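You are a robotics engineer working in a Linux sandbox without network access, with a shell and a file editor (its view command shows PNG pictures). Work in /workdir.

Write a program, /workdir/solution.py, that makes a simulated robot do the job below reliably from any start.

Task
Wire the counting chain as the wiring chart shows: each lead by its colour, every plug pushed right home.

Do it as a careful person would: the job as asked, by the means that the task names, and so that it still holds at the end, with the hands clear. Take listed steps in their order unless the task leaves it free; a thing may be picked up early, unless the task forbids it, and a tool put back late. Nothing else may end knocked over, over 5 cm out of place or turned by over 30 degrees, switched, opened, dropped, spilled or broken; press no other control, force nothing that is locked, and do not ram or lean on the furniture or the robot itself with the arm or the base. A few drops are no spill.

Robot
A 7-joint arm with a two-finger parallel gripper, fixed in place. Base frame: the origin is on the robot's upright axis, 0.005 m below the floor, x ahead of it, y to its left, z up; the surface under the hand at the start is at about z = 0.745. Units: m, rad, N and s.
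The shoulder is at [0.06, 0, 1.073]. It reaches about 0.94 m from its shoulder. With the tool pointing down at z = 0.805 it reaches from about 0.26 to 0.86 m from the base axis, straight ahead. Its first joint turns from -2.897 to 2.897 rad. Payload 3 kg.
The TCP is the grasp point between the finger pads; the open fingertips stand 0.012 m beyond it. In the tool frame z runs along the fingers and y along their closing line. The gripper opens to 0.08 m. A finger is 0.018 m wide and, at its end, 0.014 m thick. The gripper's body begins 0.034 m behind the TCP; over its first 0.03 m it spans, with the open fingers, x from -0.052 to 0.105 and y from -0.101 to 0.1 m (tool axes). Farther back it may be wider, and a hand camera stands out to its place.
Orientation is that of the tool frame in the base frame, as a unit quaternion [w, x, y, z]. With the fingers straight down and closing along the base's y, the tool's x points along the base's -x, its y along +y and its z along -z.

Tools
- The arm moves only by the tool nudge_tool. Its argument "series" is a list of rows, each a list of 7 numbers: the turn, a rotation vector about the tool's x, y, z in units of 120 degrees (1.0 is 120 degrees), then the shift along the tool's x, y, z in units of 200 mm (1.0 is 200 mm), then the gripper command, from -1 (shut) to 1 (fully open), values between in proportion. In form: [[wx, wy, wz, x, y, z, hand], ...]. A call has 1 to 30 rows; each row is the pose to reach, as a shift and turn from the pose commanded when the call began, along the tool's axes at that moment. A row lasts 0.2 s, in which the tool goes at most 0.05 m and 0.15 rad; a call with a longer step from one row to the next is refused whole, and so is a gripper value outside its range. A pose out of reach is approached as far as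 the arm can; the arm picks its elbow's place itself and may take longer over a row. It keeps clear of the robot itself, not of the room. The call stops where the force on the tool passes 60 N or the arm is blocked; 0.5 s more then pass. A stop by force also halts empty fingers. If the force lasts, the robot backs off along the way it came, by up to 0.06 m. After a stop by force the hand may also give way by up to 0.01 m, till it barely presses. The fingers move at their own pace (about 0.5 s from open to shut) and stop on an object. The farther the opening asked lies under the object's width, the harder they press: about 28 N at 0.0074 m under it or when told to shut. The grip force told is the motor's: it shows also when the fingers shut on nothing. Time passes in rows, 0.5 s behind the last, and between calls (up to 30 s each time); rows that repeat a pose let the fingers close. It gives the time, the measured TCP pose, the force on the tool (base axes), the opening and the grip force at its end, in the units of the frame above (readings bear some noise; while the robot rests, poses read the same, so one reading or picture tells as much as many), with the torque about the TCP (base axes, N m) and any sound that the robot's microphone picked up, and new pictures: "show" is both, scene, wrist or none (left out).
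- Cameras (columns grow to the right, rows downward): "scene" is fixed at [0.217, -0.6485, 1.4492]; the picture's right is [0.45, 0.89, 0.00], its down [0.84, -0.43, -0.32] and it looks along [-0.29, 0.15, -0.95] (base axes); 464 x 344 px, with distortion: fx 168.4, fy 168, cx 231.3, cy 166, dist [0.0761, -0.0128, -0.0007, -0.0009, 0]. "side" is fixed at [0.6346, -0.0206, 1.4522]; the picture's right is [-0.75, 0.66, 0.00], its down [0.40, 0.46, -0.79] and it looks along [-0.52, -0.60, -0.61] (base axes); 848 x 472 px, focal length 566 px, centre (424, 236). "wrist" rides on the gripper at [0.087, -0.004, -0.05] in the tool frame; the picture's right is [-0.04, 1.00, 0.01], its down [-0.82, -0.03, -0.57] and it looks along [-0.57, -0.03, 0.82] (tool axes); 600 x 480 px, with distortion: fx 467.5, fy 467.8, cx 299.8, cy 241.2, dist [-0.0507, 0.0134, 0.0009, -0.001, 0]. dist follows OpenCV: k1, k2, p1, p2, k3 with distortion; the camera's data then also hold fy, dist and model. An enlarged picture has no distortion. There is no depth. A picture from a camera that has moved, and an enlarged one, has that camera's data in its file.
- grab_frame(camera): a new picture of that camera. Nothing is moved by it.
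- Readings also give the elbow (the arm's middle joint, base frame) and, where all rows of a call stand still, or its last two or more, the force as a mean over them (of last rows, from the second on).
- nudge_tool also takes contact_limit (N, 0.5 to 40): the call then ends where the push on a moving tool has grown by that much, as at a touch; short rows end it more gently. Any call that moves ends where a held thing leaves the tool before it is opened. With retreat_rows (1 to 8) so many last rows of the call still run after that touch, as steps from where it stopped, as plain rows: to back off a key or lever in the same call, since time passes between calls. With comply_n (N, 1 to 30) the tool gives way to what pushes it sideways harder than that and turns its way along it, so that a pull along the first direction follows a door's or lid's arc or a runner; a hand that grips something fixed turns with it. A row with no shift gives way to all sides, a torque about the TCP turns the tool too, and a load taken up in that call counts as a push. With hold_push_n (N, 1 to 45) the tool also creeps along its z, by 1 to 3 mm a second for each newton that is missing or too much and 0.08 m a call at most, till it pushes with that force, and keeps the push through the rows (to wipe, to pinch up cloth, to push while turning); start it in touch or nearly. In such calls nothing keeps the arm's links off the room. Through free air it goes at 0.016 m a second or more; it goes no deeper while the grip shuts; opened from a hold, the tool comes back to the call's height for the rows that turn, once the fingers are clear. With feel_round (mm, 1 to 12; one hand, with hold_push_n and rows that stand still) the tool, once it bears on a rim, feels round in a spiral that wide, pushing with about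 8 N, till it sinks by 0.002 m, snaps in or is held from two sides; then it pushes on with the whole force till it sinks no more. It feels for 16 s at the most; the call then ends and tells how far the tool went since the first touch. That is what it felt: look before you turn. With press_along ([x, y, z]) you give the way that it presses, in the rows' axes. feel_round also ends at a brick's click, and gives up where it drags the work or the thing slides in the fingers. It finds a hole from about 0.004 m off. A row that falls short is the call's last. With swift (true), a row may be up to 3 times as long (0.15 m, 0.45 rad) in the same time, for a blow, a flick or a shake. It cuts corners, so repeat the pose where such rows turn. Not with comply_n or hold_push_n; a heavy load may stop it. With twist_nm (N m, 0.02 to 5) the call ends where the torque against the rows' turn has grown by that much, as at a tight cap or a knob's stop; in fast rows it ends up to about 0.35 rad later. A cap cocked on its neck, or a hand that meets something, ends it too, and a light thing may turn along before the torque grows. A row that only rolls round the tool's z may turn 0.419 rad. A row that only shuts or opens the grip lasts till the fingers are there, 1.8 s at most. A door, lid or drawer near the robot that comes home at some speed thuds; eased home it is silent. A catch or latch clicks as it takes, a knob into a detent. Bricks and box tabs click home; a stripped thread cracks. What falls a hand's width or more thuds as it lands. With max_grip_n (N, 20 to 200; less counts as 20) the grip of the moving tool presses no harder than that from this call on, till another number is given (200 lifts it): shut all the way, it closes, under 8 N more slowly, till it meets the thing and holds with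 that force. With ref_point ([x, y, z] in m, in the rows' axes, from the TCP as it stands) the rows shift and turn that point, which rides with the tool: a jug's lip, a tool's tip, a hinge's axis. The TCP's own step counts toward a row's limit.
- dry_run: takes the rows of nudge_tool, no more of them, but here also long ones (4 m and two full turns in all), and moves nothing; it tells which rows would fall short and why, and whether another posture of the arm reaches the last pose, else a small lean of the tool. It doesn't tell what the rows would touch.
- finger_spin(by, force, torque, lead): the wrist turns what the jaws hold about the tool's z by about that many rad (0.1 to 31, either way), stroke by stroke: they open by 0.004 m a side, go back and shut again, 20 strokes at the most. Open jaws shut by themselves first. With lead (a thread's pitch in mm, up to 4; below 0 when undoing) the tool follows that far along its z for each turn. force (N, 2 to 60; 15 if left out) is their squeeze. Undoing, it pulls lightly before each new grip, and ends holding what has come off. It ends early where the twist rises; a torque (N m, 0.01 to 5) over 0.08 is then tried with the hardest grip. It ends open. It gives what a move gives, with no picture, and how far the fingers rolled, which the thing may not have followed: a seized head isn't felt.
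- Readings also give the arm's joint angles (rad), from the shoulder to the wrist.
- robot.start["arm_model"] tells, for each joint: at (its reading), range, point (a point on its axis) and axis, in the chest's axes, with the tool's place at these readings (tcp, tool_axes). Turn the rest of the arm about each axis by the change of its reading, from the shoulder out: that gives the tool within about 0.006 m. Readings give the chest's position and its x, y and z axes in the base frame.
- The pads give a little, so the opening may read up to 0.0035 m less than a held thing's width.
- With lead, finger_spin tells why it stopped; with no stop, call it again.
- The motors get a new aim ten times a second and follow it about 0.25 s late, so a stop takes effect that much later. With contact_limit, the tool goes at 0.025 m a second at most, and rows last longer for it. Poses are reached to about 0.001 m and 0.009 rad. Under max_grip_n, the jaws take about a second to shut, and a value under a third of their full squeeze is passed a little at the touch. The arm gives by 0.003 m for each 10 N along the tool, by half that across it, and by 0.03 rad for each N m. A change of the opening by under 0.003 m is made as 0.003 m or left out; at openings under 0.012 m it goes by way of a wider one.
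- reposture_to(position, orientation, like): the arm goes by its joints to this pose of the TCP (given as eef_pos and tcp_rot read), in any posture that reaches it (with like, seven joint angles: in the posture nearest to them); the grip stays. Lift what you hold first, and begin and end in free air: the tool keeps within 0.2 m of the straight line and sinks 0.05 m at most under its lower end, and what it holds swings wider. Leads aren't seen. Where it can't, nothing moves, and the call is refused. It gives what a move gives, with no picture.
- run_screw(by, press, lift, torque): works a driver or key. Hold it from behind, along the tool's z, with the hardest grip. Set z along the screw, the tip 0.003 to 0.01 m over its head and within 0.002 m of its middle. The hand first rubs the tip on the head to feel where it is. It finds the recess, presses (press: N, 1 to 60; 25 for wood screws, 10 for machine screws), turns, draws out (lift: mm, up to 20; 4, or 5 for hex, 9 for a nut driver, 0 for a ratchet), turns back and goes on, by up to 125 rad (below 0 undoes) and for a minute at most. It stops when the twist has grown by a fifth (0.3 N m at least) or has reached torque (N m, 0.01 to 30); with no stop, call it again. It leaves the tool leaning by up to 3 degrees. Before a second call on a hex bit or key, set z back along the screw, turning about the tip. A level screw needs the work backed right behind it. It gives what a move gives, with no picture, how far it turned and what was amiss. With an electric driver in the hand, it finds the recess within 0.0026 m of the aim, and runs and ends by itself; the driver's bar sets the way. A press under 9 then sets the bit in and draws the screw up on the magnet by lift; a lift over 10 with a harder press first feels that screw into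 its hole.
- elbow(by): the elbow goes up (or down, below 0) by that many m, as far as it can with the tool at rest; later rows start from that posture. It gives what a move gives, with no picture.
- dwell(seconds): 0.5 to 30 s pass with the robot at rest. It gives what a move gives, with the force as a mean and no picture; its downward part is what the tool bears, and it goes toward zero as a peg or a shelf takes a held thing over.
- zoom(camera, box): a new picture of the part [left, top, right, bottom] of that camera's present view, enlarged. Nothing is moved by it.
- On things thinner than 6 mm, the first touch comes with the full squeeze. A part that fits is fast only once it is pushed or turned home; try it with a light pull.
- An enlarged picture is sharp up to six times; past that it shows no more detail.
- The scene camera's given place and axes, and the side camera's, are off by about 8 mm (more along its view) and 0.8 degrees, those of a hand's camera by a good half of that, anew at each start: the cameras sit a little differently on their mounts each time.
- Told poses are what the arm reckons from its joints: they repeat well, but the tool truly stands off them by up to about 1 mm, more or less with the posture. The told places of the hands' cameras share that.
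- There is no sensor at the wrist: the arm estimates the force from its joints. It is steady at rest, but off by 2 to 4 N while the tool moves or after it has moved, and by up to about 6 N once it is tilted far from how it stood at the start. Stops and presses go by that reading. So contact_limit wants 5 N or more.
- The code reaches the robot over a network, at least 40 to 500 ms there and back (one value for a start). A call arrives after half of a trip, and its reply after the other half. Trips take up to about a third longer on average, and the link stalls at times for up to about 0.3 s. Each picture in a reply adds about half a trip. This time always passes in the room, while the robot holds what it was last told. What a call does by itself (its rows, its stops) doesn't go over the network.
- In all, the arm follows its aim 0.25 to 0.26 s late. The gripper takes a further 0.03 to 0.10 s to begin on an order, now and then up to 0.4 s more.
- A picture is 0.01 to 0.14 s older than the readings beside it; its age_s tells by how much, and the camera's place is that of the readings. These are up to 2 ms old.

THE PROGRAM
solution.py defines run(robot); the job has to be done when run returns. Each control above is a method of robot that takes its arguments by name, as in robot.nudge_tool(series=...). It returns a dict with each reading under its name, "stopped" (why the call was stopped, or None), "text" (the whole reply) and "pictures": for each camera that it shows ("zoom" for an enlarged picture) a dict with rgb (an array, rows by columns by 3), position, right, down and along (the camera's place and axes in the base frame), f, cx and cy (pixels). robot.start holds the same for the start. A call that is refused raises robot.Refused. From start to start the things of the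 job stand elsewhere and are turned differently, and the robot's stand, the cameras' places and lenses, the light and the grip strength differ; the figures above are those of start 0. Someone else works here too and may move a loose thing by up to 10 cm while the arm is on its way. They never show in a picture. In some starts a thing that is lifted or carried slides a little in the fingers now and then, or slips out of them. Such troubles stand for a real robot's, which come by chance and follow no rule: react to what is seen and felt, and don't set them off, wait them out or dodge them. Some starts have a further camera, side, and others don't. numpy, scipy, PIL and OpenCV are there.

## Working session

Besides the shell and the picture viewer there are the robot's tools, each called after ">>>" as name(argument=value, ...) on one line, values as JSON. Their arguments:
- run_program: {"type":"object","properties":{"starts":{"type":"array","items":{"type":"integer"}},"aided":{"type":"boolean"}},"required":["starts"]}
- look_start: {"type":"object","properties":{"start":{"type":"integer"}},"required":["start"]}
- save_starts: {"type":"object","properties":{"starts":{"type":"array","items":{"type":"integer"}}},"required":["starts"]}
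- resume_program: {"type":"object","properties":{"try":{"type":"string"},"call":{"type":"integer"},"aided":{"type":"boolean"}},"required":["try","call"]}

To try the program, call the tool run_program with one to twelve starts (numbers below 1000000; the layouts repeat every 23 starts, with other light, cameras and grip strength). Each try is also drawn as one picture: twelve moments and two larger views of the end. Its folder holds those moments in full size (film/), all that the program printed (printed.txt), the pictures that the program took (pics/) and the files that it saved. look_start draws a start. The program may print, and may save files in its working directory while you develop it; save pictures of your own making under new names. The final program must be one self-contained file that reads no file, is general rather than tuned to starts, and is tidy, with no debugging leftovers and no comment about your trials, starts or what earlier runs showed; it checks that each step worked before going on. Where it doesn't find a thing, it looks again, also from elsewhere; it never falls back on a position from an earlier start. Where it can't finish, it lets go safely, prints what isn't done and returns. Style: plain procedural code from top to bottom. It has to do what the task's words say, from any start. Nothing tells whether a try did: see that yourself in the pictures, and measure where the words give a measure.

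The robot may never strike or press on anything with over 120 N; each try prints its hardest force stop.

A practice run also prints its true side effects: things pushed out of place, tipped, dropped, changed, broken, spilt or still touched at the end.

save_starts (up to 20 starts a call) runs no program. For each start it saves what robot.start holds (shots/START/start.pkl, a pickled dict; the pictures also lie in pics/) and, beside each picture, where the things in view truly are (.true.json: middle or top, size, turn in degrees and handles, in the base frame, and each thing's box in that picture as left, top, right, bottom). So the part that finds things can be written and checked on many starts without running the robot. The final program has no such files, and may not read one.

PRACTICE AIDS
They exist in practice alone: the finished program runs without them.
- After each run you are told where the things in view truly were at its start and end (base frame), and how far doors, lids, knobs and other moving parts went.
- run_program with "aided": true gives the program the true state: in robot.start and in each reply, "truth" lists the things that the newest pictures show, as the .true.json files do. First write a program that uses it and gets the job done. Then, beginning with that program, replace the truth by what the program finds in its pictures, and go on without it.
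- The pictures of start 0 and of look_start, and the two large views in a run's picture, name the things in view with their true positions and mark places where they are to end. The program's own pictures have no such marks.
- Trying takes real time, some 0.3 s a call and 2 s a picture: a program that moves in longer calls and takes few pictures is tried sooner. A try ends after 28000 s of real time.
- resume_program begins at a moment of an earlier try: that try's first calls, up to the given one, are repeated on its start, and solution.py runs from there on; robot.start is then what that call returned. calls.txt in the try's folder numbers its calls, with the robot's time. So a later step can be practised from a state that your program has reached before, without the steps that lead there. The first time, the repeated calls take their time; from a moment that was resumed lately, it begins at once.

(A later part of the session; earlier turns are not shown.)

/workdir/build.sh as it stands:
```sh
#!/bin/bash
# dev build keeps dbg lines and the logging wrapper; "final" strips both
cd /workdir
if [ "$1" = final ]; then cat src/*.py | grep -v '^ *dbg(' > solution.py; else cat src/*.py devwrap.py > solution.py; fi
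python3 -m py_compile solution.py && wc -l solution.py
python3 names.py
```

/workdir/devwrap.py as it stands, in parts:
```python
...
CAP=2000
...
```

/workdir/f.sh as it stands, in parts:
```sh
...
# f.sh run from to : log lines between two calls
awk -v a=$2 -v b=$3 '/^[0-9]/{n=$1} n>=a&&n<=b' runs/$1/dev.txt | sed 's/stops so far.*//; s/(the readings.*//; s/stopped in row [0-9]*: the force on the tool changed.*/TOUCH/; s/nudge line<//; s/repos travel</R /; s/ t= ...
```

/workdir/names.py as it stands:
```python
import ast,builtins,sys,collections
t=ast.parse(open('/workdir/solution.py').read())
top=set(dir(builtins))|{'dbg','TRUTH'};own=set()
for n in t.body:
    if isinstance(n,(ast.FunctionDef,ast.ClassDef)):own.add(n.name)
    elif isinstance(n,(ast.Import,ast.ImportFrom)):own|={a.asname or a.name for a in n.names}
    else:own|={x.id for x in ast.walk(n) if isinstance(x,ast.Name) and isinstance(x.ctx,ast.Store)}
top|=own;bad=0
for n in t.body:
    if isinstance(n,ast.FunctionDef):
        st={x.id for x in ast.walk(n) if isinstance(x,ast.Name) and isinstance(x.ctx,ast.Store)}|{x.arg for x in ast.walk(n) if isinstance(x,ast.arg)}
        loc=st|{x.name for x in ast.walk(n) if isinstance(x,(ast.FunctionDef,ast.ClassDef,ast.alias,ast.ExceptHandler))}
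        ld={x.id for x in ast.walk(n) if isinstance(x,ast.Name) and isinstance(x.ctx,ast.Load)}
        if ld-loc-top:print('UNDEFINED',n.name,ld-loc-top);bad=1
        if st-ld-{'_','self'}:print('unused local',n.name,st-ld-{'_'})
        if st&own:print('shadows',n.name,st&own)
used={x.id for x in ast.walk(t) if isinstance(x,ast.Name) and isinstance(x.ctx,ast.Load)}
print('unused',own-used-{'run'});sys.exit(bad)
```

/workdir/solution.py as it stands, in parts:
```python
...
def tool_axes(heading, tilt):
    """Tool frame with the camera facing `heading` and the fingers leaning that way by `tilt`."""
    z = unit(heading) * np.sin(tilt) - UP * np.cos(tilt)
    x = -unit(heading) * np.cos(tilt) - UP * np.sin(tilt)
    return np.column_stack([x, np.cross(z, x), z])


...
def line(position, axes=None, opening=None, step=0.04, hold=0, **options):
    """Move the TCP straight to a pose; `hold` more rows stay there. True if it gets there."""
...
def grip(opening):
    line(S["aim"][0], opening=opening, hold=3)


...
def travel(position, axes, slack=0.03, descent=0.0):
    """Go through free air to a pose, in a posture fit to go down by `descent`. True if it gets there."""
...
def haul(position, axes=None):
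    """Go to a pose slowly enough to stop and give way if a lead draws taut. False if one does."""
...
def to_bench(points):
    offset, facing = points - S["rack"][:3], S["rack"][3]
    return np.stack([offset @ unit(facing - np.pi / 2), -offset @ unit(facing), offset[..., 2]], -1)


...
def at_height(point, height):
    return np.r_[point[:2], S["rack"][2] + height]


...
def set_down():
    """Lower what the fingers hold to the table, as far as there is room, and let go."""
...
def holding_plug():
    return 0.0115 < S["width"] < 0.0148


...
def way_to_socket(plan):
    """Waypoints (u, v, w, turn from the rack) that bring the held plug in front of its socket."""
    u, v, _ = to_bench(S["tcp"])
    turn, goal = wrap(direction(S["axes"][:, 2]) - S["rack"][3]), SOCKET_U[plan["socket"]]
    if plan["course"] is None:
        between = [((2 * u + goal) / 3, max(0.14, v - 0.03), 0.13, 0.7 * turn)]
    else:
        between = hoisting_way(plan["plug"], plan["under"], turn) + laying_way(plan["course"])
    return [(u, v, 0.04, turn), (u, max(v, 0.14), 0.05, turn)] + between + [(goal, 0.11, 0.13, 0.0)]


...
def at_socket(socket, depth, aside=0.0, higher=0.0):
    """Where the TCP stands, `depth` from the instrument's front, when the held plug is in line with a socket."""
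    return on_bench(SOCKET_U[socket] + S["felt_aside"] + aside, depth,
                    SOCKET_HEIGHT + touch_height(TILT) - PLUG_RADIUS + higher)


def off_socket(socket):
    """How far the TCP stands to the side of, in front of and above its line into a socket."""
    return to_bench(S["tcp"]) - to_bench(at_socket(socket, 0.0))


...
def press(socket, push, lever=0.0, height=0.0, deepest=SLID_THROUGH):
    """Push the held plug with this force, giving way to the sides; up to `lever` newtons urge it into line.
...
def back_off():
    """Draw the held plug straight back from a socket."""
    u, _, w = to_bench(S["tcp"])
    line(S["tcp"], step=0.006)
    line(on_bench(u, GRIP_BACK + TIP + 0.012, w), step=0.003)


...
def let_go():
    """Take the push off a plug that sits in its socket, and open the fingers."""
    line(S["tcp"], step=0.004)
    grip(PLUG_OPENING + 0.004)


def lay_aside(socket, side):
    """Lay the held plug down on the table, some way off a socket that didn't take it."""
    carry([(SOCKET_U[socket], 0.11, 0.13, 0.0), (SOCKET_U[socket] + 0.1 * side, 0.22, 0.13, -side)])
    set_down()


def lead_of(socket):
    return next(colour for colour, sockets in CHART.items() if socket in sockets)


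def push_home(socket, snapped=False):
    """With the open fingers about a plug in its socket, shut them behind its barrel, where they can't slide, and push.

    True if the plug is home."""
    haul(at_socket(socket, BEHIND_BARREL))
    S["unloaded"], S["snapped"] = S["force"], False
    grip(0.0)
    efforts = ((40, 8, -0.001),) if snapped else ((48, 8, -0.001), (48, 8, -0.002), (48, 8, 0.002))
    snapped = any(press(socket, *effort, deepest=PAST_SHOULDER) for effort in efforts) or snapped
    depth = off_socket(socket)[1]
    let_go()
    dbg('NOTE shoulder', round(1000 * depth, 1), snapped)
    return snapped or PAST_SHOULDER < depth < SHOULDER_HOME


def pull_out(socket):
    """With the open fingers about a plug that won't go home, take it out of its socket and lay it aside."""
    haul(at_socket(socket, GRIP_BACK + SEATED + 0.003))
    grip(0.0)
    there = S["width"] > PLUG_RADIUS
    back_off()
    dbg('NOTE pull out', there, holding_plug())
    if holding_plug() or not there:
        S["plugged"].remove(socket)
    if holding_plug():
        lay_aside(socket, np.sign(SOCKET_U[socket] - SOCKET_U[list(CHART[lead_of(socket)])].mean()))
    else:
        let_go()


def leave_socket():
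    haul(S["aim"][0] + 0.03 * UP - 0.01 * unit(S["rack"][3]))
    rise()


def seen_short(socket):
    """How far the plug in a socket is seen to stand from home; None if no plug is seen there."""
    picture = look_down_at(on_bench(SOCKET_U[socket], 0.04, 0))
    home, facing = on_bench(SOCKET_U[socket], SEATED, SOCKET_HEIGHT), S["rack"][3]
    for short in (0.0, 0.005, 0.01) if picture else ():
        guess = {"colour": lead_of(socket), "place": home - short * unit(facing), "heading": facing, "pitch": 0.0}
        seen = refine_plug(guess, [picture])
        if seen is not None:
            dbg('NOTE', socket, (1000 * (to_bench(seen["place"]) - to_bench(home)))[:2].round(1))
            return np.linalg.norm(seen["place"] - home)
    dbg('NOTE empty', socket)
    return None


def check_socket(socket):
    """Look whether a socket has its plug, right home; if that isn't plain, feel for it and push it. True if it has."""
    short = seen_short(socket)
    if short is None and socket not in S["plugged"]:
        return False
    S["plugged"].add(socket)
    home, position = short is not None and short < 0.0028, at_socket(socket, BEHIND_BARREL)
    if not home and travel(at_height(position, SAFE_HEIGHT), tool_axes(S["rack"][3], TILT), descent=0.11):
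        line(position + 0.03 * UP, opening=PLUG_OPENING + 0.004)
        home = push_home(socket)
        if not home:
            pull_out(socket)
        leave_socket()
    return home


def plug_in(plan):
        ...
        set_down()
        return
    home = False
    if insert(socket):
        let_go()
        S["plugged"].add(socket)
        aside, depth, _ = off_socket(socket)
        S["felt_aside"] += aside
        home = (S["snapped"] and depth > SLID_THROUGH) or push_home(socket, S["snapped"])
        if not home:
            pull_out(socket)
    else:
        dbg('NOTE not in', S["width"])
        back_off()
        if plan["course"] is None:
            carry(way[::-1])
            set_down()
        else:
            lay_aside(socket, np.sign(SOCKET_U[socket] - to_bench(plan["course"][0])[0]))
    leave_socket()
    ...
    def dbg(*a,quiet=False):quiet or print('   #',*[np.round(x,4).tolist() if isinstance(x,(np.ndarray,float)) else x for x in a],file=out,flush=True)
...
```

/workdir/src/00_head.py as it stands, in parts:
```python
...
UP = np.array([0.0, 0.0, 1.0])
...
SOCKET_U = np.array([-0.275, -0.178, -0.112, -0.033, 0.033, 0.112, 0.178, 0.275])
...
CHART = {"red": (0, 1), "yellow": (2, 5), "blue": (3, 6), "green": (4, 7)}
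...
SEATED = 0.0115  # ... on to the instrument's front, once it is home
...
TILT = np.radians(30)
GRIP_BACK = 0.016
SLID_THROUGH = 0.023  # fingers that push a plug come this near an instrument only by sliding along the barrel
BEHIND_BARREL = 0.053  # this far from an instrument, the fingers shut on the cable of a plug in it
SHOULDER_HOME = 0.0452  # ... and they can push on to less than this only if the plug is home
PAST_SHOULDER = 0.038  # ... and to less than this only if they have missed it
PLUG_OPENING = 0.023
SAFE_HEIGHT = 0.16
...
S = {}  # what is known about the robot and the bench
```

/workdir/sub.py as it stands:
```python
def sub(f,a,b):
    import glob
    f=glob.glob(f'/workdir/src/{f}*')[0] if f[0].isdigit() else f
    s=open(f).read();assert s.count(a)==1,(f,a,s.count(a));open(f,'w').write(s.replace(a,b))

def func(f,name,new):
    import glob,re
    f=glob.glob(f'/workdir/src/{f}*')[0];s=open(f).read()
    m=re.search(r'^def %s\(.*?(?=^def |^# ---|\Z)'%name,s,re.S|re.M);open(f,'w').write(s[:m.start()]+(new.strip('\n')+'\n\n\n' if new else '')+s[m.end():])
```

```bash
cd /workdir && echo "unseen seated: $(cat runs/0{17,18,20,24}_start*/dev.txt | grep -cE '# NOTE [0-7] None') of $(cat runs/0{17,18,20,24}_start*/dev.txt | grep -cE '# NOTE [0-7] (\[|None)')"; python3 - <<'E'
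from sub import *
func('70','push_home','''
def straddle(socket):
    """Bring the open fingers down about the cable just behind a socket's plug. True if they get there."""
    position = at_socket(socket, BEHIND_PLUG, higher=-0.006)
    return (travel(at_height(position, SAFE_HEIGHT), tool_axes(S["rack"][3], TILT), descent=0.11)
            and line(position + 0.035 * UP, opening=PLUG_OPENING + 0.004) and haul(position))


def push_home(socket):
    """Shut the fingers behind a plug, where they can't slide past it, and rock and push it. True if it is there."""
    S["unloaded"], S["snapped"] = S["force"], False
    grip(0.0)
    efforts = ((30, 8, -0.002), (36, 8, 0.002), (36, 8, -0.009), (46, 8, -0.004))
    there = any(press(socket, *effort, deepest=PAST_PLUG) for effort in efforts) or off_socket(socket)[1] > PAST_PLUG
    dbg('NOTE shoulder', round(1000 * S["width"], 1), there)
    let_go()
    return there
''')
func('70','pull_out','''
def pull_out(socket):
    """Take a plug that won't go home out of its socket by the barrel, and lay it aside."""
    haul(at_socket(socket, BEHIND_PLUG))
    haul(at_socket(socket, GRIP_BACK + SEATED + 0.003))
    grip(0.0)
    back_off()
    dbg('NOTE pull out', holding_plug())
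    if holding_plug():
        S["plugged"].remove(socket)
        lay_aside(socket, np.sign(SOCKET_U[socket] - SOCKET_U[list(CHART[lead_of(socket)])].mean()))
    else:
        let_go()
''')
sub('70','''    """How far the plug in a socket is seen to stand from home; None if no plug is seen there."""''','''    """How far the plug in a socket is seen to stand short of home; None if no plug is seen there."""''')
sub('70','''        if seen is not None:
            dbg('NOTE', socket, (1000 * (to_bench(seen["place"]) - to_bench(home)))[:2].round(1))
            return np.linalg.norm(seen["place"] - home)
''','''        if seen is not None:
            dbg('NOTE', socket, (1000 * (to_bench(seen["place"]) - to_bench(home)))[:2].round(1))
            return to_bench(seen["place"])[1] - SEATED
''')
func('70','check_socket','''
def check_socket(socket, in_doubt=False):
    """Whether a socket has its plug, right home. Where that isn't plain to see, the plug is felt for and pushed again;
    one that stays short is pulled out."""
    short = seen_short(socket)
    if short is not None:
        S["plugged"].add(socket)
    if socket in S["plugged"] and (in_doubt or short is None or short > 0.0015):
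        missing = straddle(socket) and not push_home(socket)
        leave_socket()
        short = seen_short(socket)
        if missing and short is None:
            S["plugged"].remove(socket)
    if short is not None and short > 0.0035:
        if straddle(socket):
            pull_out(socket)
        leave_socket()
        return False
    return socket in S["plugged"]
''')
sub('70','''        home = (S["snapped"] and depth > SLID_THROUGH) or push_home(socket, S["snapped"])
        if not home:
            pull_out(socket)
''','''        home = S["snapped"] and depth > SLID_THROUGH
''')
sub('70','''    if not home:
        check_socket(socket)
''','''    if not home:
        check_socket(socket, in_doubt=True)
''')
s=open('src/00_head.py').read()
a=s.index('BEHIND_BARREL =');b=s.index('PLUG_OPENING =')
s=s[:a]+'''BEHIND_PLUG = 0.058  # this far from an instrument, the fingers shut on the cable of a plug in it
PAST_PLUG = 0.039  # ... and they can push on to here only if there is no plug
'''+s[b:]
open('src/00_head.py','w').write(s)
E
./build.sh; awk 'length>120' solution.py | grep -v 'dbg(' | head -5 | cut -c1-60; cat steps.sh
```

```text
unseen seated: 1 of 374
1480 solution.py
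unused local run {'self', 'start', 'Refused'}
unused set()
                ex=[l for l in r['text'].split('\n') if l.sp
                    s+=' t=%.1f p=%s F=%s w=%.1f'%(r['clock'
                    if 'like' in kw:s+=' dq=%.2f dp=%.1f'%(a
        return [((to_bench(np.array(t['centre']))*1000).roun
        pickle.dump(dict(log=log,start=st,S={k:v for k,v in 
#!/bin/bash
# compact view of a run: steps and anomalies
awk '/^[0-9]/{n=$1} /# STEP/{printf "\n%s:%s", n, substr($0,10)} /# snap/{printf " SNAP%s", substr($0,10)} /# no close|# hover None/{printf " [%s]", substr($0,6)} /# touch/{if ($3>0.002) printf " [touch %s]", $3} /REFUSED/{printf " [REFUSED]"} /stopped/&&!/as much as was asked/{printf " [%s STOP %s]", n, substr($0,index($0,"stopped"),90)} /heard/&&!/snap/{printf " [%s %s]", n, substr($0,index($0,"heard"),30)} /# NOTE/{printf " [%s]", substr($0,11)} /real time/{printf "\n%s\n",$0}' $1/dev.txt
```

```bash
cd /workdir && python3 - <<'E'
from sub import *
func('70','lay_aside','')
func('70','lead_of','''
def lead_of(socket):
    return next(colour for colour, sockets in CHART.items() if socket in sockets)


def lay_aside(socket):
    """Lay the held plug down on the table, some way off a socket that didn't take it, with its cable drawn out."""
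    other = sum(CHART[lead_of(socket)]) - socket
    side = np.sign(SOCKET_U[socket] - SOCKET_U[other])
    u = SOCKET_U[other] + 0.2 * side if other in S["plugged"] else SOCKET_U[socket] + 0.1 * side
    carry([(SOCKET_U[socket], 0.11, 0.13, 0.0), (u, 0.23, 0.13, -side)])
    set_down()
''')
sub('70','''        lay_aside(socket, np.sign(SOCKET_U[socket] - SOCKET_U[list(CHART[lead_of(socket)])].mean()))
''','''        lay_aside(socket)
''')
sub('70','''        if plan["course"] is None:
            carry(way[::-1])
            set_down()
        else:
            lay_aside(socket, np.sign(SOCKET_U[socket] - to_bench(plan["course"][0])[0]))
''','''        lay_aside(socket)
''')
sub('70','''        if seen is not None:
            dbg('NOTE', socket,''','''        if seen is not None and abs(to_bench(seen["place"])[0] - SOCKET_U[socket]) < 0.006:
            dbg('NOTE', socket,''')
E
cat > inject.py <<'E'


_plain=dict(insert=insert,work_in=work_in,push_home=push_home,carry=carry,press=press,run=run)
def run(robot):
    global insert,work_in,push_home,carry,WATCH,CAP
    WATCH=False;CAP=3000
    rng=np.random.default_rng(int(robot.start['pictures']['wrist']['rgb'].sum()))
    faults=['none']*4+['giveup','partial','stuck','drop']
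    rng.shuffle(faults);state={}
    def carry(way):
        if len(way)>=4 and way[-1][1]==0.11 and way[-1][3]==0.0:
            state['f']=faults.pop(0) if faults else 'none'
            if state['f']!='none':dbg('NOTE FAULT',state['f'])
            if state['f']=='drop':
                k=int(rng.integers(2,len(way)+1));n=_plain['carry'](way[:k])
                if n<k:return n
                grip(0.02);grip(0.0);dbg('NOTE dropped at',k)
                return k-1
        return _plain['carry'](way)
    def insert(socket):
        f=state.get('f')
        if f not in ('giveup','partial','stuck'):return _plain['insert'](socket)
        haul(at_socket(socket,0.043,0,0.0005));S["unloaded"],S["snapped"]=S["force"],False
        if f=='giveup':return False
        press(socket,12,deepest=0.033)
        return True
    def push_home(socket):
        if state.get('f')=='stuck':
            state['f']='none';return True
        return _plain['push_home'](socket)
    _plain['run'](robot)
E
./build.sh && cat src/*.py inject.py devwrap.py > solution.py && python3 -m py_compile solution.py && echo ok
```

```text
1479 solution.py
unused local run {'start', 'Refused', 'self'}
unused set()
ok
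```

>>> run_program(starts=[130,2323,3002,3003,2305,3008,3009,3010,3011,3012,3013,3014], aided=true)

```text
start 130: the program ran to its end; ended at 1663 s after 891 calls; force stops 0; side effects: none; picture: runs/030_start130/film.png
truly, at the start (base frame, m): red lead middle [0.547, 0.136, 0.736]; red plug middle [0.534, 0.339, 0.738], turned -48.0 degrees; red plug middle [0.593, -0.068, 0.738], turned -27.0 degrees; yellow lead middle [0.659, 0.185, 0.734]; yellow plug middle [0.647, 0.39, 0.738], turned -36.0 degrees; yellow plug middle [0.739, -0.021, 0.738], turned -168.0 degrees; blue lead middle [0.498, 0.286, 0.734]; blue plug middle [0.439, 0.502, 0.738], turned -157.0 degrees; blue plug middle [0.557, 0.069, 0.738], turned -74.0 degrees; green lead middle [0.517, 0.108, 0.735]; green plug middle [0.551, 0.297, 0.738], turned -64.0 degrees; green plug middle [0.508, -0.113, 0.738], turned 179.0 degrees; sample vial middle [0.56, -0.597, 0.975], turned -76.0 degrees
truly, at the end (base frame, m): red lead middle [0.614, 0.394, 0.75]; red plug middle [0.72, 0.471, 0.776], turned 72.0 degrees; red plug middle [0.724, 0.374, 0.776], turned 102.0 degrees; yellow lead middle [0.628, 0.178, 0.75]; yellow plug middle [0.727, 0.308, 0.776], turned -87.0 degrees; yellow plug middle [0.736, 0.084, 0.776], turned -109.0 degrees; blue lead middle [0.627, 0.112, 0.752]; blue plug middle [0.73, 0.229, 0.776], turned 4.0 degrees; blue plug middle [0.739, 0.018, 0.776], turned -169.0 degrees; green lead middle [0.636, 0.03, 0.752]; green plug middle [0.743, -0.079, 0.776], turned 92.0 degrees; green plug middle [0.733, 0.163, 0.776], turned -97.0 degrees

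start 2323: the program ran to its end; ended at 1432 s after 686 calls; force stops 0; side effects: none; picture: runs/030_start2323/film.png
truly, at the start (base frame, m): red lead middle [0.114, -0.613, 0.748]; red plug middle [0.32, -0.609, 0.752], turned 138.0 degrees; red plug middle [-0.096, -0.62, 0.752], turned 116.0 degrees; yellow lead middle [0.219, -0.669, 0.748]; yellow plug middle [0.444, -0.653, 0.752], turned -91.0 degrees; yellow plug middle [-0.005, -0.686, 0.752], turned -100.0 degrees; blue lead middle [0.129, -0.437, 0.748]; blue plug middle [0.349, -0.46, 0.752], turned -122.0 degrees; blue plug middle [-0.094, -0.421, 0.752], turned -113.0 degrees; green lead middle [0.28, -0.563, 0.748]; green plug middle [0.502, -0.544, 0.752], turned -158.0 degrees; green plug middle [0.074, -0.634, 0.752], turned -155.0 degrees; sample vial middle [-0.587, -0.553, 0.989], turned 120.0 degrees
truly, at the end (base frame, m): red lead middle [0.407, -0.571, 0.765]; red plug middle [0.464, -0.685, 0.79], turned -3.0 degrees; red plug middle [0.366, -0.692, 0.79], turned 24.0 degrees; yellow lead middle [0.174, -0.601, 0.763]; yellow plug middle [0.077, -0.711, 0.79], turned -9.0 degrees; yellow plug middle [0.301, -0.696, 0.79], turned 14.0 degrees; blue lead middle [0.102, -0.601, 0.765]; blue plug middle [0.011, -0.716, 0.79], turned -94.0 degrees; blue plug middle [0.222, -0.702, 0.79], turned 4.0 degrees; green lead middle [0.034, -0.611, 0.765]; green plug middle [0.156, -0.706, 0.79], turned 4.0 degrees; green plug middle [-0.086, -0.723, 0.79], turned 130.0 degrees

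start 3002: the program ran to its end; ended at 1529 s after 848 calls; force stops 0; side effects: none; picture: runs/030_start3002/film.png
truly, at the start (base frame, m): red lead middle [0.662, 0.089, 0.734]; red plug middle [0.623, 0.297, 0.738], turned 108.0 degrees; red plug middle [0.615, -0.127, 0.738], turned 173.0 degrees; yellow lead middle [0.703, 0.253, 0.734]; yellow plug middle [0.633, 0.463, 0.738], turned -165.0 degrees; yellow plug middle [0.764, 0.038, 0.738], turned -162.0 degrees; blue lead middle [0.534, 0.041, 0.735]; blue plug middle [0.544, 0.264, 0.738], turned 133.0 degrees; blue plug middle [0.531, -0.181, 0.738], turned -147.0 degrees; green lead middle [0.54, 0.119, 0.735]; green plug middle [0.579, 0.34, 0.738], turned -37.0 degrees; green plug middle [0.535, -0.102, 0.738], turned 99.0 degrees
truly, at the end (base frame, m): red lead middle [0.672, 0.333, 0.751]; red plug middle [0.789, 0.39, 0.776], turned 49.0 degrees; red plug middle [0.786, 0.293, 0.776], turned 162.0 degrees; yellow lead middle [0.673, 0.114, 0.757]; yellow plug middle [0.784, 0.227, 0.776], turned -92.0 degrees; yellow plug middle [0.776, 0.003, 0.776], turned -92.0 degrees; blue lead middle [0.671, 0.041, 0.751]; blue plug middle [0.774, -0.063, 0.776], turned 12.0 degrees; blue plug middle [0.781, 0.148, 0.776], turned -169.0 degrees; green lead middle [0.672, -0.037, 0.753]; green plug middle [0.771, -0.16, 0.776], turned 86.0 degrees; green plug middle [0.779, 0.082, 0.776], turned 179.0 degrees

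start 3003: the program ran to its end; ended at 1278 s after 600 calls; force stops 0; side effects: none; picture: runs/030_start3003/film.png
truly, at the start (base frame, m): red lead middle [0.641, 0.304, 0.738]; red plug middle [0.571, 0.504, 0.741], turned 30.0 degrees; red plug middle [0.733, 0.12, 0.741], turned 11.0 degrees; yellow lead middle [0.656, 0.239, 0.737]; yellow plug middle [0.665, 0.464, 0.741], turned -5.0 degrees; yellow plug middle [0.647, 0.014, 0.741], turned -23.0 degrees; blue lead middle [0.423, 0.249, 0.737]; blue plug middle [0.489, 0.436, 0.741], turned -53.0 degrees; blue plug middle [0.496, 0.056, 0.741], turned 9.0 degrees; green lead middle [0.551, 0.281, 0.737]; green plug middle [0.636, 0.487, 0.741], turned -126.0 degrees; green plug middle [0.517, 0.061, 0.741], turned 144.0 degrees
truly, at the end (base frame, m): red lead middle [0.624, 0.426, 0.754]; red plug middle [0.735, 0.407, 0.779], turned 74.0 degrees; red plug middle [0.735, 0.504, 0.779], turned -156.0 degrees; yellow lead middle [0.631, 0.229, 0.751]; yellow plug middle [0.737, 0.117, 0.779], turned -89.0 degrees; yellow plug middle [0.735, 0.341, 0.779], turned -90.0 degrees; blue lead middle [0.628, 0.147, 0.754]; blue plug middle [0.736, 0.262, 0.779], turned 29.0 degrees; blue plug middle [0.737, 0.051, 0.779], turned 142.0 degrees; green lead middle [0.633, 0.072, 0.754]; green plug middle [0.738, -0.046, 0.779], turned -5.0 degrees; green plug middle [0.736, 0.196, 0.779], turned 125.0 degrees

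start 2305: the program ran to its end; ended at 1682 s after 950 calls; force stops 0; side effects: none; picture: runs/030_start2305/film.png
truly, at the start (base frame, m): red lead middle [0.646, 0.248, 0.743]; red plug middle [0.677, 0.471, 0.747], turned -10.0 degrees; red plug middle [0.614, 0.025, 0.747], turned 176.0 degrees; yellow lead middle [0.685, 0.09, 0.744]; yellow plug middle [0.691, 0.311, 0.747], turned -85.0 degrees; yellow plug middle [0.737, -0.114, 0.747], turned 18.0 degrees; blue lead middle [0.55, 0.099, 0.743]; blue plug middle [0.449, 0.269, 0.747], turned -100.0 degrees; blue plug middle [0.543, -0.119, 0.747], turned -19.0 degrees; green lead middle [0.663, 0.072, 0.743]; green plug middle [0.713, 0.29, 0.747], turned 34.0 degrees; green plug middle [0.663, -0.145, 0.747], turned -165.0 degrees
truly, at the end (base frame, m): red lead middle [0.673, 0.366, 0.759]; red plug middle [0.788, 0.323, 0.785], turned -52.0 degrees; red plug middle [0.792, 0.421, 0.784], turned 101.0 degrees; yellow lead middle [0.672, 0.146, 0.759]; yellow plug middle [0.785, 0.258, 0.785], turned -1.0 degrees; yellow plug middle [0.773, 0.034, 0.785], turned 145.0 degrees; blue lead middle [0.666, 0.074, 0.762]; blue plug middle [0.77, -0.032, 0.785], turned 148.0 degrees; blue plug middle [0.781, 0.179, 0.785], turned 86.0 degrees; green lead middle [0.669, -0.011, 0.759]; green plug middle [0.766, -0.129, 0.785], turned 25.0 degrees; green plug middle [0.777, 0.113, 0.785], turned -108.0 degrees

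start 3008: the program ran to its end; ended at 1545 s after 811 calls; force stops 0; side effects: none; picture: runs/030_start3008/film.png
truly, at the start (base frame, m): red lead middle [0.241, -0.651, 0.752]; red plug middle [0.45, -0.658, 0.756], turned 135.0 degrees; red plug middle [0.022, -0.633, 0.756], turned 158.0 degrees; yellow lead middle [0.146, -0.553, 0.752]; yellow plug middle [0.347, -0.617, 0.756], turned -143.0 degrees; yellow plug middle [-0.066, -0.582, 0.756], turned -91.0 degrees; blue lead middle [0.087, -0.443, 0.752]; blue plug middle [0.312, -0.462, 0.756], turned 75.0 degrees; blue plug middle [-0.131, -0.411, 0.756], turned -135.0 degrees; green lead middle [0.133, -0.484, 0.752]; green plug middle [0.349, -0.513, 0.756], turned 99.0 degrees; green plug middle [-0.077, -0.492, 0.756], turned 125.0 degrees
truly, at the end (base frame, m): red lead middle [0.398, -0.579, 0.767]; red plug middle [0.449, -0.695, 0.794], turned -160.0 degrees; red plug middle [0.352, -0.693, 0.794], turned 172.0 degrees; yellow lead middle [0.157, -0.588, 0.769]; yellow plug middle [0.062, -0.689, 0.794], turned 179.0 degrees; yellow plug middle [0.286, -0.692, 0.794], turned -2.0 degrees; blue lead middle [0.095, -0.582, 0.768]; blue plug middle [0.207, -0.691, 0.794], turned -40.0 degrees; blue plug middle [-0.004, -0.688, 0.793], turned 82.0 degrees; green lead middle [0.016, -0.585, 0.768]; green plug middle [0.141, -0.69, 0.794], turned 178.0 degrees; green plug middle [-0.101, -0.687, 0.794], turned 131.0 degrees

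start 3009: the program ran to its end; ended at 1444 s after 747 calls; force stops 0; side effects: none; picture: runs/030_start3009/film.png
truly, at the start (base frame, m): red lead middle [0.292, -0.672, 0.753]; red plug middle [0.5, -0.642, 0.757], turned 121.0 degrees; red plug middle [0.08, -0.67, 0.757], turned -98.0 degrees; yellow lead middle [0.12, -0.634, 0.753]; yellow plug middle [0.329, -0.569, 0.757], turned 142.0 degrees; yellow plug middle [-0.074, -0.59, 0.757], turned -155.0 degrees; blue lead middle [0.201, -0.409, 0.753]; blue plug middle [0.395, -0.465, 0.757], turned -158.0 degrees; blue plug middle [-0.012, -0.356, 0.757], turned -135.0 degrees; green lead middle [0.127, -0.534, 0.753]; green plug middle [0.327, -0.515, 0.757], turned 143.0 degrees; green plug middle [-0.044, -0.416, 0.757], turned -157.0 degrees
truly, at the end (base frame, m): red lead middle [0.368, -0.638, 0.779]; red plug middle [0.454, -0.736, 0.795], turned -5.0 degrees; red plug middle [0.357, -0.73, 0.795], turned -4.0 degrees; yellow lead middle [0.18, -0.612, 0.768]; yellow plug middle [0.291, -0.726, 0.795], turned -38.0 degrees; yellow plug middle [0.068, -0.71, 0.795], turned -3.0 degrees; blue lead middle [0.108, -0.603, 0.771]; blue plug middle [0.212, -0.72, 0.794], turned -104.0 degrees; blue plug middle [0.002, -0.706, 0.795], turned 48.0 degrees; green lead middle [0.035, -0.605, 0.769]; green plug middle [0.146, -0.716, 0.795], turned -68.0 degrees; green plug middle [-0.095, -0.699, 0.795], turned -3.0 degrees

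start 3010: the program ran to its end; ended at 1453 s after 692 calls; force stops 0; side effects: none; picture: runs/030_start3010/film.png
truly, at the start (base frame, m): red lead middle [0.615, 0.133, 0.737]; red plug middle [0.586, 0.354, 0.741], turned 29.0 degrees; red plug middle [0.634, -0.091, 0.741], turned -159.0 degrees; yellow lead middle [0.707, 0.2, 0.737]; yellow plug middle [0.628, 0.411, 0.741], turned 19.0 degrees; yellow plug middle [0.787, -0.01, 0.741], turned -34.0 degrees; blue lead middle [0.486, 0.095, 0.737]; blue plug middle [0.536, 0.309, 0.741], turned -45.0 degrees; blue plug middle [0.538, -0.11, 0.741], turned -154.0 degrees; green lead middle [0.743, 0.231, 0.738]; green plug middle [0.689, 0.434, 0.741], turned -96.0 degrees; green plug middle [0.688, 0.019, 0.741], turned -49.0 degrees
truly, at the end (base frame, m): red lead middle [0.625, 0.423, 0.755]; red plug middle [0.737, 0.491, 0.779], turned -83.0 degrees; red plug middle [0.748, 0.395, 0.779], turned -84.0 degrees; yellow lead middle [0.665, 0.2, 0.754]; yellow plug middle [0.781, 0.107, 0.779], turned -83.0 degrees; yellow plug middle [0.755, 0.329, 0.779], turned -83.0 degrees; blue lead middle [0.668, 0.132, 0.753]; blue plug middle [0.788, 0.041, 0.779], turned -60.0 degrees; blue plug middle [0.764, 0.251, 0.779], turned 116.0 degrees; green lead middle [0.681, 0.055, 0.753]; green plug middle [0.799, -0.055, 0.779], turned -52.0 degrees; green plug middle [0.772, 0.185, 0.779], turned 102.0 degrees

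start 3011: the program ran to its end; ended at 1315 s after 627 calls; force stops 0; side effects: none; picture: runs/030_start3011/film.png
truly, at the start (base frame, m): red lead middle [0.678, -0.083, 0.745]; red plug middle [0.775, 0.114, 0.748], turned -40.0 degrees; red plug middle [0.653, -0.29, 0.748], turned -164.0 degrees; yellow lead middle [0.733, 0.12, 0.744]; yellow plug middle [0.75, 0.341, 0.748], turned -28.0 degrees; yellow plug middle [0.763, -0.097, 0.748], turned -170.0 degrees; blue lead middle [0.423, 0.158, 0.744]; blue plug middle [0.527, 0.335, 0.748], turned -72.0 degrees; blue plug middle [0.433, -0.059, 0.748], turned -164.0 degrees; green lead middle [0.635, -0.03, 0.744]; green plug middle [0.605, 0.15, 0.748], turned -126.0 degrees; green plug middle [0.569, -0.235, 0.748], turned -170.0 degrees
truly, at the end (base frame, m): red lead middle [0.681, 0.295, 0.765]; red plug middle [0.798, 0.244, 0.786], turned 84.0 degrees; red plug middle [0.803, 0.34, 0.786], turned 87.0 degrees; yellow lead middle [0.683, 0.061, 0.76]; yellow plug middle [0.794, 0.178, 0.786], turned -60.0 degrees; yellow plug middle [0.783, -0.046, 0.786], turned -96.0 degrees; blue lead middle [0.675, -0.005, 0.763]; blue plug middle [0.79, 0.099, 0.786], turned -34.0 degrees; blue plug middle [0.779, -0.112, 0.786], turned -96.0 degrees; green lead middle [0.677, -0.086, 0.761]; green plug middle [0.774, -0.209, 0.786], turned -136.0 degrees; green plug middle [0.787, 0.033, 0.786], turned -97.0 degrees

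start 3012: the program ran to its end; ended at 1347 s after 724 calls; force stops 0; side effects: none; picture: runs/030_start3012/film.png
truly, at the start (base frame, m): red lead middle [0.606, 0.013, 0.739]; red plug middle [0.592, 0.238, 0.743], turned -114.0 degrees; red plug middle [0.616, -0.212, 0.743], turned 22.0 degrees; yellow lead middle [0.633, 0.208, 0.739]; yellow plug middle [0.615, 0.43, 0.743], turned -21.0 degrees; yellow plug middle [0.644, -0.016, 0.743], turned 175.0 degrees; blue lead middle [0.5, 0.029, 0.739]; blue plug middle [0.514, 0.248, 0.743], turned -161.0 degrees; blue plug middle [0.538, -0.188, 0.743], turned 25.0 degrees; green lead middle [0.575, 0.189, 0.739]; green plug middle [0.556, 0.413, 0.743], turned -98.0 degrees; green plug middle [0.594, -0.035, 0.743], turned 0.0 degrees
truly, at the end (base frame, m): red lead middle [0.633, 0.397, 0.753]; red plug middle [0.753, 0.445, 0.78], turned -2.0 degrees; red plug middle [0.747, 0.348, 0.781], turned 98.0 degrees; yellow lead middle [0.629, 0.168, 0.756]; yellow plug middle [0.729, 0.059, 0.781], turned 84.0 degrees; yellow plug middle [0.743, 0.282, 0.781], turned 88.0 degrees; blue lead middle [0.626, 0.119, 0.754]; blue plug middle [0.738, 0.203, 0.781], turned 6.0 degrees; blue plug middle [0.725, -0.007, 0.781], turned -95.0 degrees; green lead middle [0.623, 0.018, 0.757]; green plug middle [0.734, 0.138, 0.781], turned 168.0 degrees; green plug middle [0.719, -0.104, 0.781], turned 107.0 degrees

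start 3013: the program ran to its end; ended at 1249 s after 597 calls; force stops 0; side effects: none; picture: runs/030_start3013/film.png
truly, at the start (base frame, m): red lead middle [0.113, -0.612, 0.748]; red plug middle [0.332, -0.615, 0.752], turned 146.0 degrees; red plug middle [-0.107, -0.614, 0.752], turned 99.0 degrees; yellow lead middle [0.219, -0.669, 0.748]; yellow plug middle [0.444, -0.653, 0.752], turned -94.0 degrees; yellow plug middle [-0.005, -0.686, 0.752], turned -115.0 degrees; blue lead middle [0.13, -0.44, 0.748]; blue plug middle [0.354, -0.457, 0.752], turned 65.0 degrees; blue plug middle [-0.095, -0.424, 0.752], turned -98.0 degrees; green lead middle [0.284, -0.564, 0.748]; green plug middle [0.506, -0.544, 0.752], turned -94.0 degrees; green plug middle [0.074, -0.633, 0.752], turned -159.0 degrees
truly, at the end (base frame, m): red lead middle [0.397, -0.573, 0.765]; red plug middle [0.463, -0.685, 0.791], turned 100.0 degrees; red plug middle [0.366, -0.692, 0.79], turned 37.0 degrees; yellow lead middle [0.184, -0.597, 0.765]; yellow plug middle [0.301, -0.696, 0.79], turned 133.0 degrees; yellow plug middle [0.077, -0.711, 0.79], turned -173.0 degrees; blue lead middle [0.106, -0.6, 0.765]; blue plug middle [0.222, -0.702, 0.79], turned -163.0 degrees; blue plug middle [0.011, -0.716, 0.79], turned 1.0 degrees; green lead middle [0.026, -0.609, 0.769]; green plug middle [0.156, -0.706, 0.79], turned -140.0 degrees; green plug middle [-0.086, -0.722, 0.79], turned 40.0 degrees

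start 3014: the program ran to its end; ended at 1272 s after 596 calls; force stops 0; side effects: none; picture: runs/030_start3014/film.png
truly, at the start (base frame, m): red lead middle [0.573, -0.397, 0.746]; red plug middle [0.778, -0.309, 0.749], turned -99.0 degrees; red plug middle [0.39, -0.525, 0.749], turned 117.0 degrees; yellow lead middle [0.671, -0.339, 0.745]; yellow plug middle [0.83, -0.183, 0.749], turned -69.0 degrees; yellow plug middle [0.565, -0.527, 0.749], turned -178.0 degrees; blue lead middle [0.535, -0.218, 0.745]; blue plug middle [0.711, -0.084, 0.749], turned 89.0 degrees; blue plug middle [0.391, -0.389, 0.749], turned 151.0 degrees; green lead middle [0.577, -0.327, 0.745]; green plug middle [0.726, -0.201, 0.749], turned 167.0 degrees; green plug middle [0.419, -0.446, 0.749], turned 175.0 degrees
truly, at the end (base frame, m): red lead middle [0.726, -0.209, 0.763]; red plug middle [0.851, -0.249, 0.787], turned -10.0 degrees; red plug middle [0.784, -0.319, 0.787], turned 40.0 degrees; yellow lead middle [0.581, -0.374, 0.765]; yellow plug middle [0.738, -0.367, 0.787], turned -133.0 degrees; yellow plug middle [0.583, -0.528, 0.787], turned -134.0 degrees; blue lead middle [0.526, -0.43, 0.762]; blue plug middle [0.537, -0.576, 0.787], turned 15.0 degrees; blue plug middle [0.683, -0.424, 0.787], turned 127.0 degrees; green lead middle [0.478, -0.488, 0.762]; green plug middle [0.47, -0.646, 0.787], turned -44.0 degrees; green plug middle [0.638, -0.471, 0.787], turned 47.0 degrees
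```

```bash
cd /workdir && cat > nn.py <<'E'
import sys,re
# compact anomaly notes
for d in sys.argv[1:]:
    o=[];n=0
    for l in open(d+'/dev.txt'):
        if l[0].isdigit():
            n=l.split()[0]
            if 'thud' in l:o.append('THUD@'+n)
            if 'stopped' in l and 'as much as was asked' not in l:o.append('STOP@'+n)
            continue
        l=l.strip()
        if l.startswith('# STEP'):w=l.split();o.append('|'+w[2][0]+w[3][0]);continue
        if l.startswith('# snap'):o.append('*');continue
        m=re.match(r'# NOTE (\d) \[[-\d.]+, ([-\d.]+)\]',l)
        if m:o.append(m[2]);continue
        if re.match(r'# NOTE (\d\d|w )',l) or not l.startswith('# NOTE'):continue
        l=l[7:].replace('FAULT ','!').replace('shoulder ','sh').replace(' True','T').replace(' False','F')
        o.append(l.split(' [')[0])
    print(d[-4:],' '.join(o).replace(' *','*'))
E
python3 nn.py runs/030_start*
```

```text
t130 |y5 !giveup not in 0.013 empty 5 |r1 !drop dropped at 2 not there 1 0.0 |r1 wiggle 0.1 7.7* sh2.5T 0.6 |r0* 0.0 sh2.6T -0.0 |y5* 0.5 sh2.1T 0.1 |y2* |g4 !stuck 5.3 5.5 pull outT |g4 !partial 4.0* sh2.5T 0.0 |g7* 0.0 sh2.7T -0.1 |b3* |b6* -0.1 sh2.6T 0.0 0.3 0.5 0.2 0.4 -0.1 -0.0 -0.1 -0.9
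2305 |yd |r1 no touch |r1* |r0 no touch |r0 !partial 9.2* sh2.0T -0.9 |y5* |y2 no touch |y2 !giveup not in 0.0129 empty 2 |y2* |g7 !stuck 11.0 10.9 pull outT |b6 !drop THUD@467 dropped at 5 not there 4 0.0 |g4 wiggle 0.4 2.5* sh1.7T 0.1 |g7* |b3 short short short STOP@702 STOP@703 STOP@704 taut not there 4 0.0136 |b3* |b6* -1.2 -1.4 -1.2 0.3 0.0 0.9 1.0 1.9 sh1.4T 1.3
2323 |yd |y5 !stuck 5.2 5.4 pull outT |r1* |r0 !giveup not in 0.0132 empty 0 |r0 !partial 5.0* sh2.4T 0.5 |g4 !drop THUD@295 dropped at 6 not there 5 0.0 |y5* 0.8 sh2.6T 0.4 |y2* 0.2 sh2.4T 0.0 |b6* |b3* |g4* |g7* 0.7 0.5 0.2 0.7 0.5 0.3 0.3 0.5
3002 |y5 !drop THUD@49 dropped at 5 not there 4 0.0 |r1* -0.8 sh2.3T -0.9 |r0 !stuck 4.7 4.6 pull outT |r0 !giveup not in 0.0129 empty 0 |r0* -0.9 sh2.3T -0.7 |y5* -0.2 sh2.3T -0.8 |y2 !partial 5.5* sh2.1T -1.2 |b3* -0.2 sh2.1T -0.2 |b6* -0.4 sh2.3T -0.8 |g4* -0.1 sh2.1T -0.2 |g7* -0.5 sh2.3T -0.6 -0.4 -0.5 -1.1 -0.1 -0.6 -0.5 -0.8 -0.6
3003 |r1* |r0 !drop THUD@96 dropped at 3 not there 2 0.0 taut |r0 !giveup not in 0.013 empty 0 |r0* |yd |y2* |y5 !stuck 4.9 4.7 pull outT |y5 !partial 8.7* sh2.6T -0.2 |gd |g4* |g7* |b3* |b6* -0.7 0.0 -0.2 0.2 0.3 0.2 0.0 0.5
3008 |rd |r1 wiggle 0.4 2.8* sh1.1T -0.2 |r0* -0.3 sh1.9T -0.3 |y5 !stuck 7.9 7.7 pull outT taut missing |y5 !giveup not in 0.0127 taut empty 5 |g4 !partial 8.6* sh1.6T -0.4 |gd |g7* |y5 !drop dropped at 2 not there 1 0.0 taut |y5* |y2* |b3* |b6* -0.1 -0.3 -0.5 0.1 0.3 0.1 0.5 0.1
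3009 |rd |r1 !drop THUD@68 dropped at 4 not there 3 0.0 |r1 !giveup not in 0.0131 empty 1 |g4* |g7 !partial 4.4* sh2.8T -0.2 missing |r0 wiggle 0.2 5.2* sh2.3T 0.0 missing |r1 !stuck empty 1 empty 1 missing |yd missing |y2* |y5* |b3* |b6* 0.0 empty 1 sh0.0F empty 1 -0.3 1.0 0.1 0.0 -0.2 -0.1 |rd |r1* -0.3 -0.5 -0.5 0.8 0.1 -0.3 -0.0 -0.3
3010 |gd |g4* |g7 !drop dropped at 2 not there 1 0.0 taut |g7* |y5 !stuck 5.4 5.6 pull outT |r0 !giveup not in 0.0127 empty 0 |r0* |r1* |y2 !partial empty 2 sh0.0F empty 2 |b3* |b6* |y2* |yd |y5* -0.1 0.3 -0.1 0.1 0.1 0.2 -0.0 -0.2
3011 |r0 !drop THUD@58 dropped at 10 not there 9 0.0 |yd |g4 !partial 2.8* sh2.2T -0.3 missing |g7* |y2 !giveup not in 0.013 empty 2 |r0 !stuck 5.8 6.0 pull outT |r0* |r1* |y2* |y5* |b3 short short short short short* |b6* -0.8 -1.0 -0.9 -0.5 -0.2 -0.2 -0.2 -0.1
3012 |y5 !partial 5.9* sh2.2T -0.5 |y2* |g4 !stuck 5.5 5.6 pull outT taut |r1* |r0 !drop THUD@298 dropped at 3 not there 2 0.0 taut |r0* |b3 !giveup not in 0.0128 empty 3 |b3* |b6* |g4* |g7* 0.5 -1.2 -0.5 -0.1 -0.2 0.1 0.2 -0.4
3013 |yd |r1* |rd |r0* |y2* |y5 !drop dropped at 2 not there 1 0.0 taut |y5* |b3 !partial 7.7* sh2.2T 0.1 |b6 !giveup not in 0.0129 empty 6 |b6 !stuck 7.6 7.4 pull outT |b6* |g4* |g7* 0.4 0.4 0.3 0.5 0.4 0.0 -0.4 -0.5
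3014 |r1* |r0 !drop THUD@96 dropped at 4 not there 3 0.0 |rd |rd |r0* |yd |y5* |y2 !giveup not in 0.0129 empty 2 |y2 !stuck 5.5 5.7 pull outT |y2* |g4 !partial 7.8* sh2.2T 0.3 |g7* |b3* |b6* 0.1 -0.1 -0.5 1.0 -0.0 -0.2 0.2 -0.1
```

```bash
cd /workdir && awk '/^[0-9]/{n=$1} n>=680&&n<=708' runs/030_start2305/dev.txt | grep -vE 'grab_|look_down' | sed 's/nudge line<//; s/repos travel</R /; s/ t=[0-9.]*//; s/, /,/g' | cut -c1-260; awk '/STEP blue 3/{f=1} /STEP blue 6/{f=0} f' runs/030_start3011/dev.txt | grep -E 'STEP|haul<carry|short|way' | sed 's/nudge line<//; s/ t=[0-9.]*//; s/, /,/g' | cut -c1-220 | head -24
```

```text
680 travel<ease_posture p=[-79.5,319.4,300.4] F=[1.1,0.3,1.4] w=13.6  
680 reposture_to REFUSED it found no way there; nothing moved
681 travel<ease_posture p=[-80.2,319.8,299.9] F=[1.2,-0.6,0.4] w=13.6  
681 reposture_to REFUSED it found no way there; nothing moved
682 travel<ease_posture p=[-78.9,319.7,300.0] F=[1.1,0.4,1.4] w=13.6  
682 reposture_to REFUSED it found no way there; nothing moved
683 travel<ease_posture p=[-79.4,319.9,299.9] F=[2.3,0.3,1.4] w=13.6  
683 reposture_to REFUSED it found no way there; nothing moved
684 travel<ease_posture p=[-79.4,319.8,299.8] F=[1.9,0.1,2.1] w=13.6  
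   # way 3 
685 haul<carry p=[-35.4,319.8,364.1] F=[0.8,0.5,1.6] w=13.6  out of reach,approached as far as the arm can: row 8 (row 8: the arm would meet the robot's body; short by 0.014 m and 0.017 rad)
   # NOTE short
685 reposture_to REFUSED it found no way there; nothing moved
686 travel<ease_posture p=[-36.4,320.1,364.2] F=[1.4,0.2,1.4] w=13.6  out of reach,approached as far as the arm can: row 1 (row 1: the arm would meet the robot's body; short by 0.0 m and 0.087 rad)
686 reposture_to REFUSED it found no way there; nothing moved
687 travel<ease_posture p=[-35.0,319.8,363.9] F=[1.1,0.6,1.9] w=13.6  
687 reposture_to REFUSED it found no way there; nothing moved
688 travel<ease_posture p=[-35.1,319.5,364.2] F=[0.8,-0.1,1.2] w=13.6  
688 reposture_to REFUSED it found no way there; nothing moved
689 travel<ease_posture p=[-35.1,319.6,363.9] F=[0.8,-0.1,1.2] w=13.6  
689 reposture_to REFUSED it found no way there; nothing moved
690 travel<ease_posture p=[-35.2,319.7,363.5] F=[0.8,-0.0,0.6] w=13.6  
691 haul<carry p=[-33.3,319.7,366.0] F=[0.7,0.3,1.0] w=13.6  out of reach,approached as far as the arm can: row 1 (row 1: the arm would meet the robot's body; short by 0.009 m and 0.017 rad)
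   # NOTE short
691 reposture_to REFUSED it found no way there; nothing moved
692 travel<ease_posture p=[-33.4,319.7,366.9] F=[1.0,0.2,0.9] w=13.6  out of reach,approached as far as the arm can: row 1 (row 1: the arm would meet the robot's body; short by 0.0 m and 0.122 rad)
692 reposture_to REFUSED it found no way there; nothing moved
693 travel<ease_posture p=[-33.2,319.4,365.9] F=[1.0,-0.5,1.3] w=13.6  
693 reposture_to REFUSED it found no way there; nothing moved
694 travel<ease_posture p=[-33.1,319.5,365.7] F=[1.4,-0.4,1.0] w=13.6  
694 reposture_to REFUSED it found no way there; nothing moved
695 travel<ease_posture p=[-33.2,319.3,366.7] F=[1.3,-0.5,1.0] w=13.6  
695 reposture_to REFUSED it found no way there; nothing moved
696 travel<ease_posture p=[-33.4,319.2,366.5] F=[1.0,-0.9,0.4] w=13.6  
697 haul<carry p=[-31.0,320.2,369.9] F=[0.8,-0.7,0.4] w=13.6  out of reach,approached as far as the arm can: row 1 (row 1: the arm would meet the robot's body; short by 0.007 m and 0.017 rad)
   # NOTE short
697 reposture_to REFUSED it found no way there; nothing moved
698 travel<ease_posture p=[-31.0,319.9,370.0] F=[1.2,-0.1,0.6] w=13.6  out of reach,approached as far as the arm can: row 1 (row 1: the arm would meet the robot's body; short by 0.0 m and 0.052 rad)
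698 reposture_to REFUSED it found no way there; nothing moved
699 travel<ease_posture p=[-30.9,320.0,369.9] F=[1.3,-0.1,0.5] w=13.6  
699 reposture_to REFUSED it found no way there; nothing moved
700 travel<ease_posture p=[-30.8,319.9,369.6] F=[0.5,0.2,0.5] w=13.6  
700 reposture_to REFUSED it found no way there; nothing moved
701 travel<ease_posture p=[-30.9,319.8,369.5] F=[0.5,0.3,0.6] w=13.6  
701 reposture_to REFUSED it found no way there; nothing moved
702 travel<ease_posture p=[-31.0,319.9,369.4] F=[1.5,-0.6,0.9] w=13.6 stopped in row 1: the arm was blocked (arm near the robot's body); the commanded pose is now the measured one stops so far: 1 | stopped in row 1: the arm was blocked (arm near the robot's bo
703 haul<carry p=[-30.9,319.8,369.4] F=[1.7,-0.1,0.5] w=13.6 stopped in row 2: the arm was blocked (arm near the robot's body); the commanded pose is now the measured one out of reach,approached as far as the arm can: row 1 (row 1: the arm would meet the robot
704 haul<carry p=[-30.9,319.8,369.4] F=[1.7,-0.2,0.6] w=13.6 stopped in row 2: the arm was blocked (arm near the robot's body); the commanded pose is now the measured one out of reach,approached as far as the arm can: row 1 (row 1: the arm would meet the robot
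   # NOTE taut [0.1,-1.7,0.6]
705 haul<carry p=[-48.1,319.6,344.9] F=[1.2,-0.6,0.8] w=13.6  stops so far: 3
   # NOTE not there 4 0.0136
706 haul<carry p=[-79.2,320.6,300.3] F=[2.3,0.5,0.4] w=13.6  stops so far: 3
707 R ease_posture<carry p=[-79.3,320.9,300.6] F=[2.4,0.3,0.8] w=13.6 dq=0.08 dp=0.6  stops so far: 3
707 reposture_to REFUSED it found no way there; nothing moved
708 travel<ease_posture p=[-79.5,320.8,300.6] F=[2.2,0.3,1.0] w=13.6  stops so far: 3
708 reposture_to REFUSED it found no way there; nothing moved
   # STEP blue 3 [-0.254,0.287] 27 [0.273,0.256] -83
479 haul<carry p=[-247.1,300.9,39.8] F=[0.2,2.3,0.3] w=13.0  
   # way 0 
480 haul<carry p=[-247.1,300.4,49.7] F=[-0.0,1.1,-0.5] w=13.0  
   # way 1 
481 haul<carry p=[-214.8,320.3,140.0] F=[0.2,0.1,0.4] w=13.0  
   # way 2 
482 haul<carry p=[-108.3,319.4,300.8] F=[-1.2,0.1,-1.5] w=13.0  
482 reposture_to REFUSED it found no way there; nothing moved
483 reposture_to REFUSED it found no way there; nothing moved
484 reposture_to REFUSED it found no way there; nothing moved
485 reposture_to REFUSED it found no way there; nothing moved
   # way 3 
487 haul<carry p=[-66.3,319.1,351.9] F=[0.6,1.0,-0.1] w=13.0  out of reach,approached as far as the arm can: row 7 (row 7: the arm would meet the robot's body; short by 0.015 m and 0.017 rad)
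   # NOTE short
487 reposture_to REFUSED it found no way there; nothing moved
488 travel<ease_posture p=[-66.3,319.1,351.8] F=[0.6,1.1,-0.2] w=13.0  out of reach,approached as far as the arm can: row 1 (row 1: the arm would meet the robot's body; short by 0.0 m and 0.087 rad)
488 reposture_to REFUSED it found no way there; nothing moved
489 travel<ease_posture p=[-66.3,319.1,351.8] F=[0.5,1.0,0.0] w=13.0  out of reach,approached as far as the arm can: row 1 (row 1: the arm would meet the robot's body; short by 0.0 m and 0.122 rad)
489 reposture_to REFUSED it found no way there; nothing moved
490 travel<ease_posture p=[-66.3,319.1,351.8] F=[0.3,1.0,-0.1] w=13.0  out of reach,approached as far as the arm can: row 1 (row 1: the arm would meet the robot's body; short by 0.0 m and 0.105 rad)
490 reposture_to REFUSED it found no way there; nothing moved
492 haul<carry p=[-66.3,319.1,351.8] F=[0.6,1.1,-0.2] w=13.0  out of reach,approached as far as the arm can: row 1 (row 1: the arm would meet the robot's body; short by 0.012 m and 0.017 rad)
   # NOTE short
```

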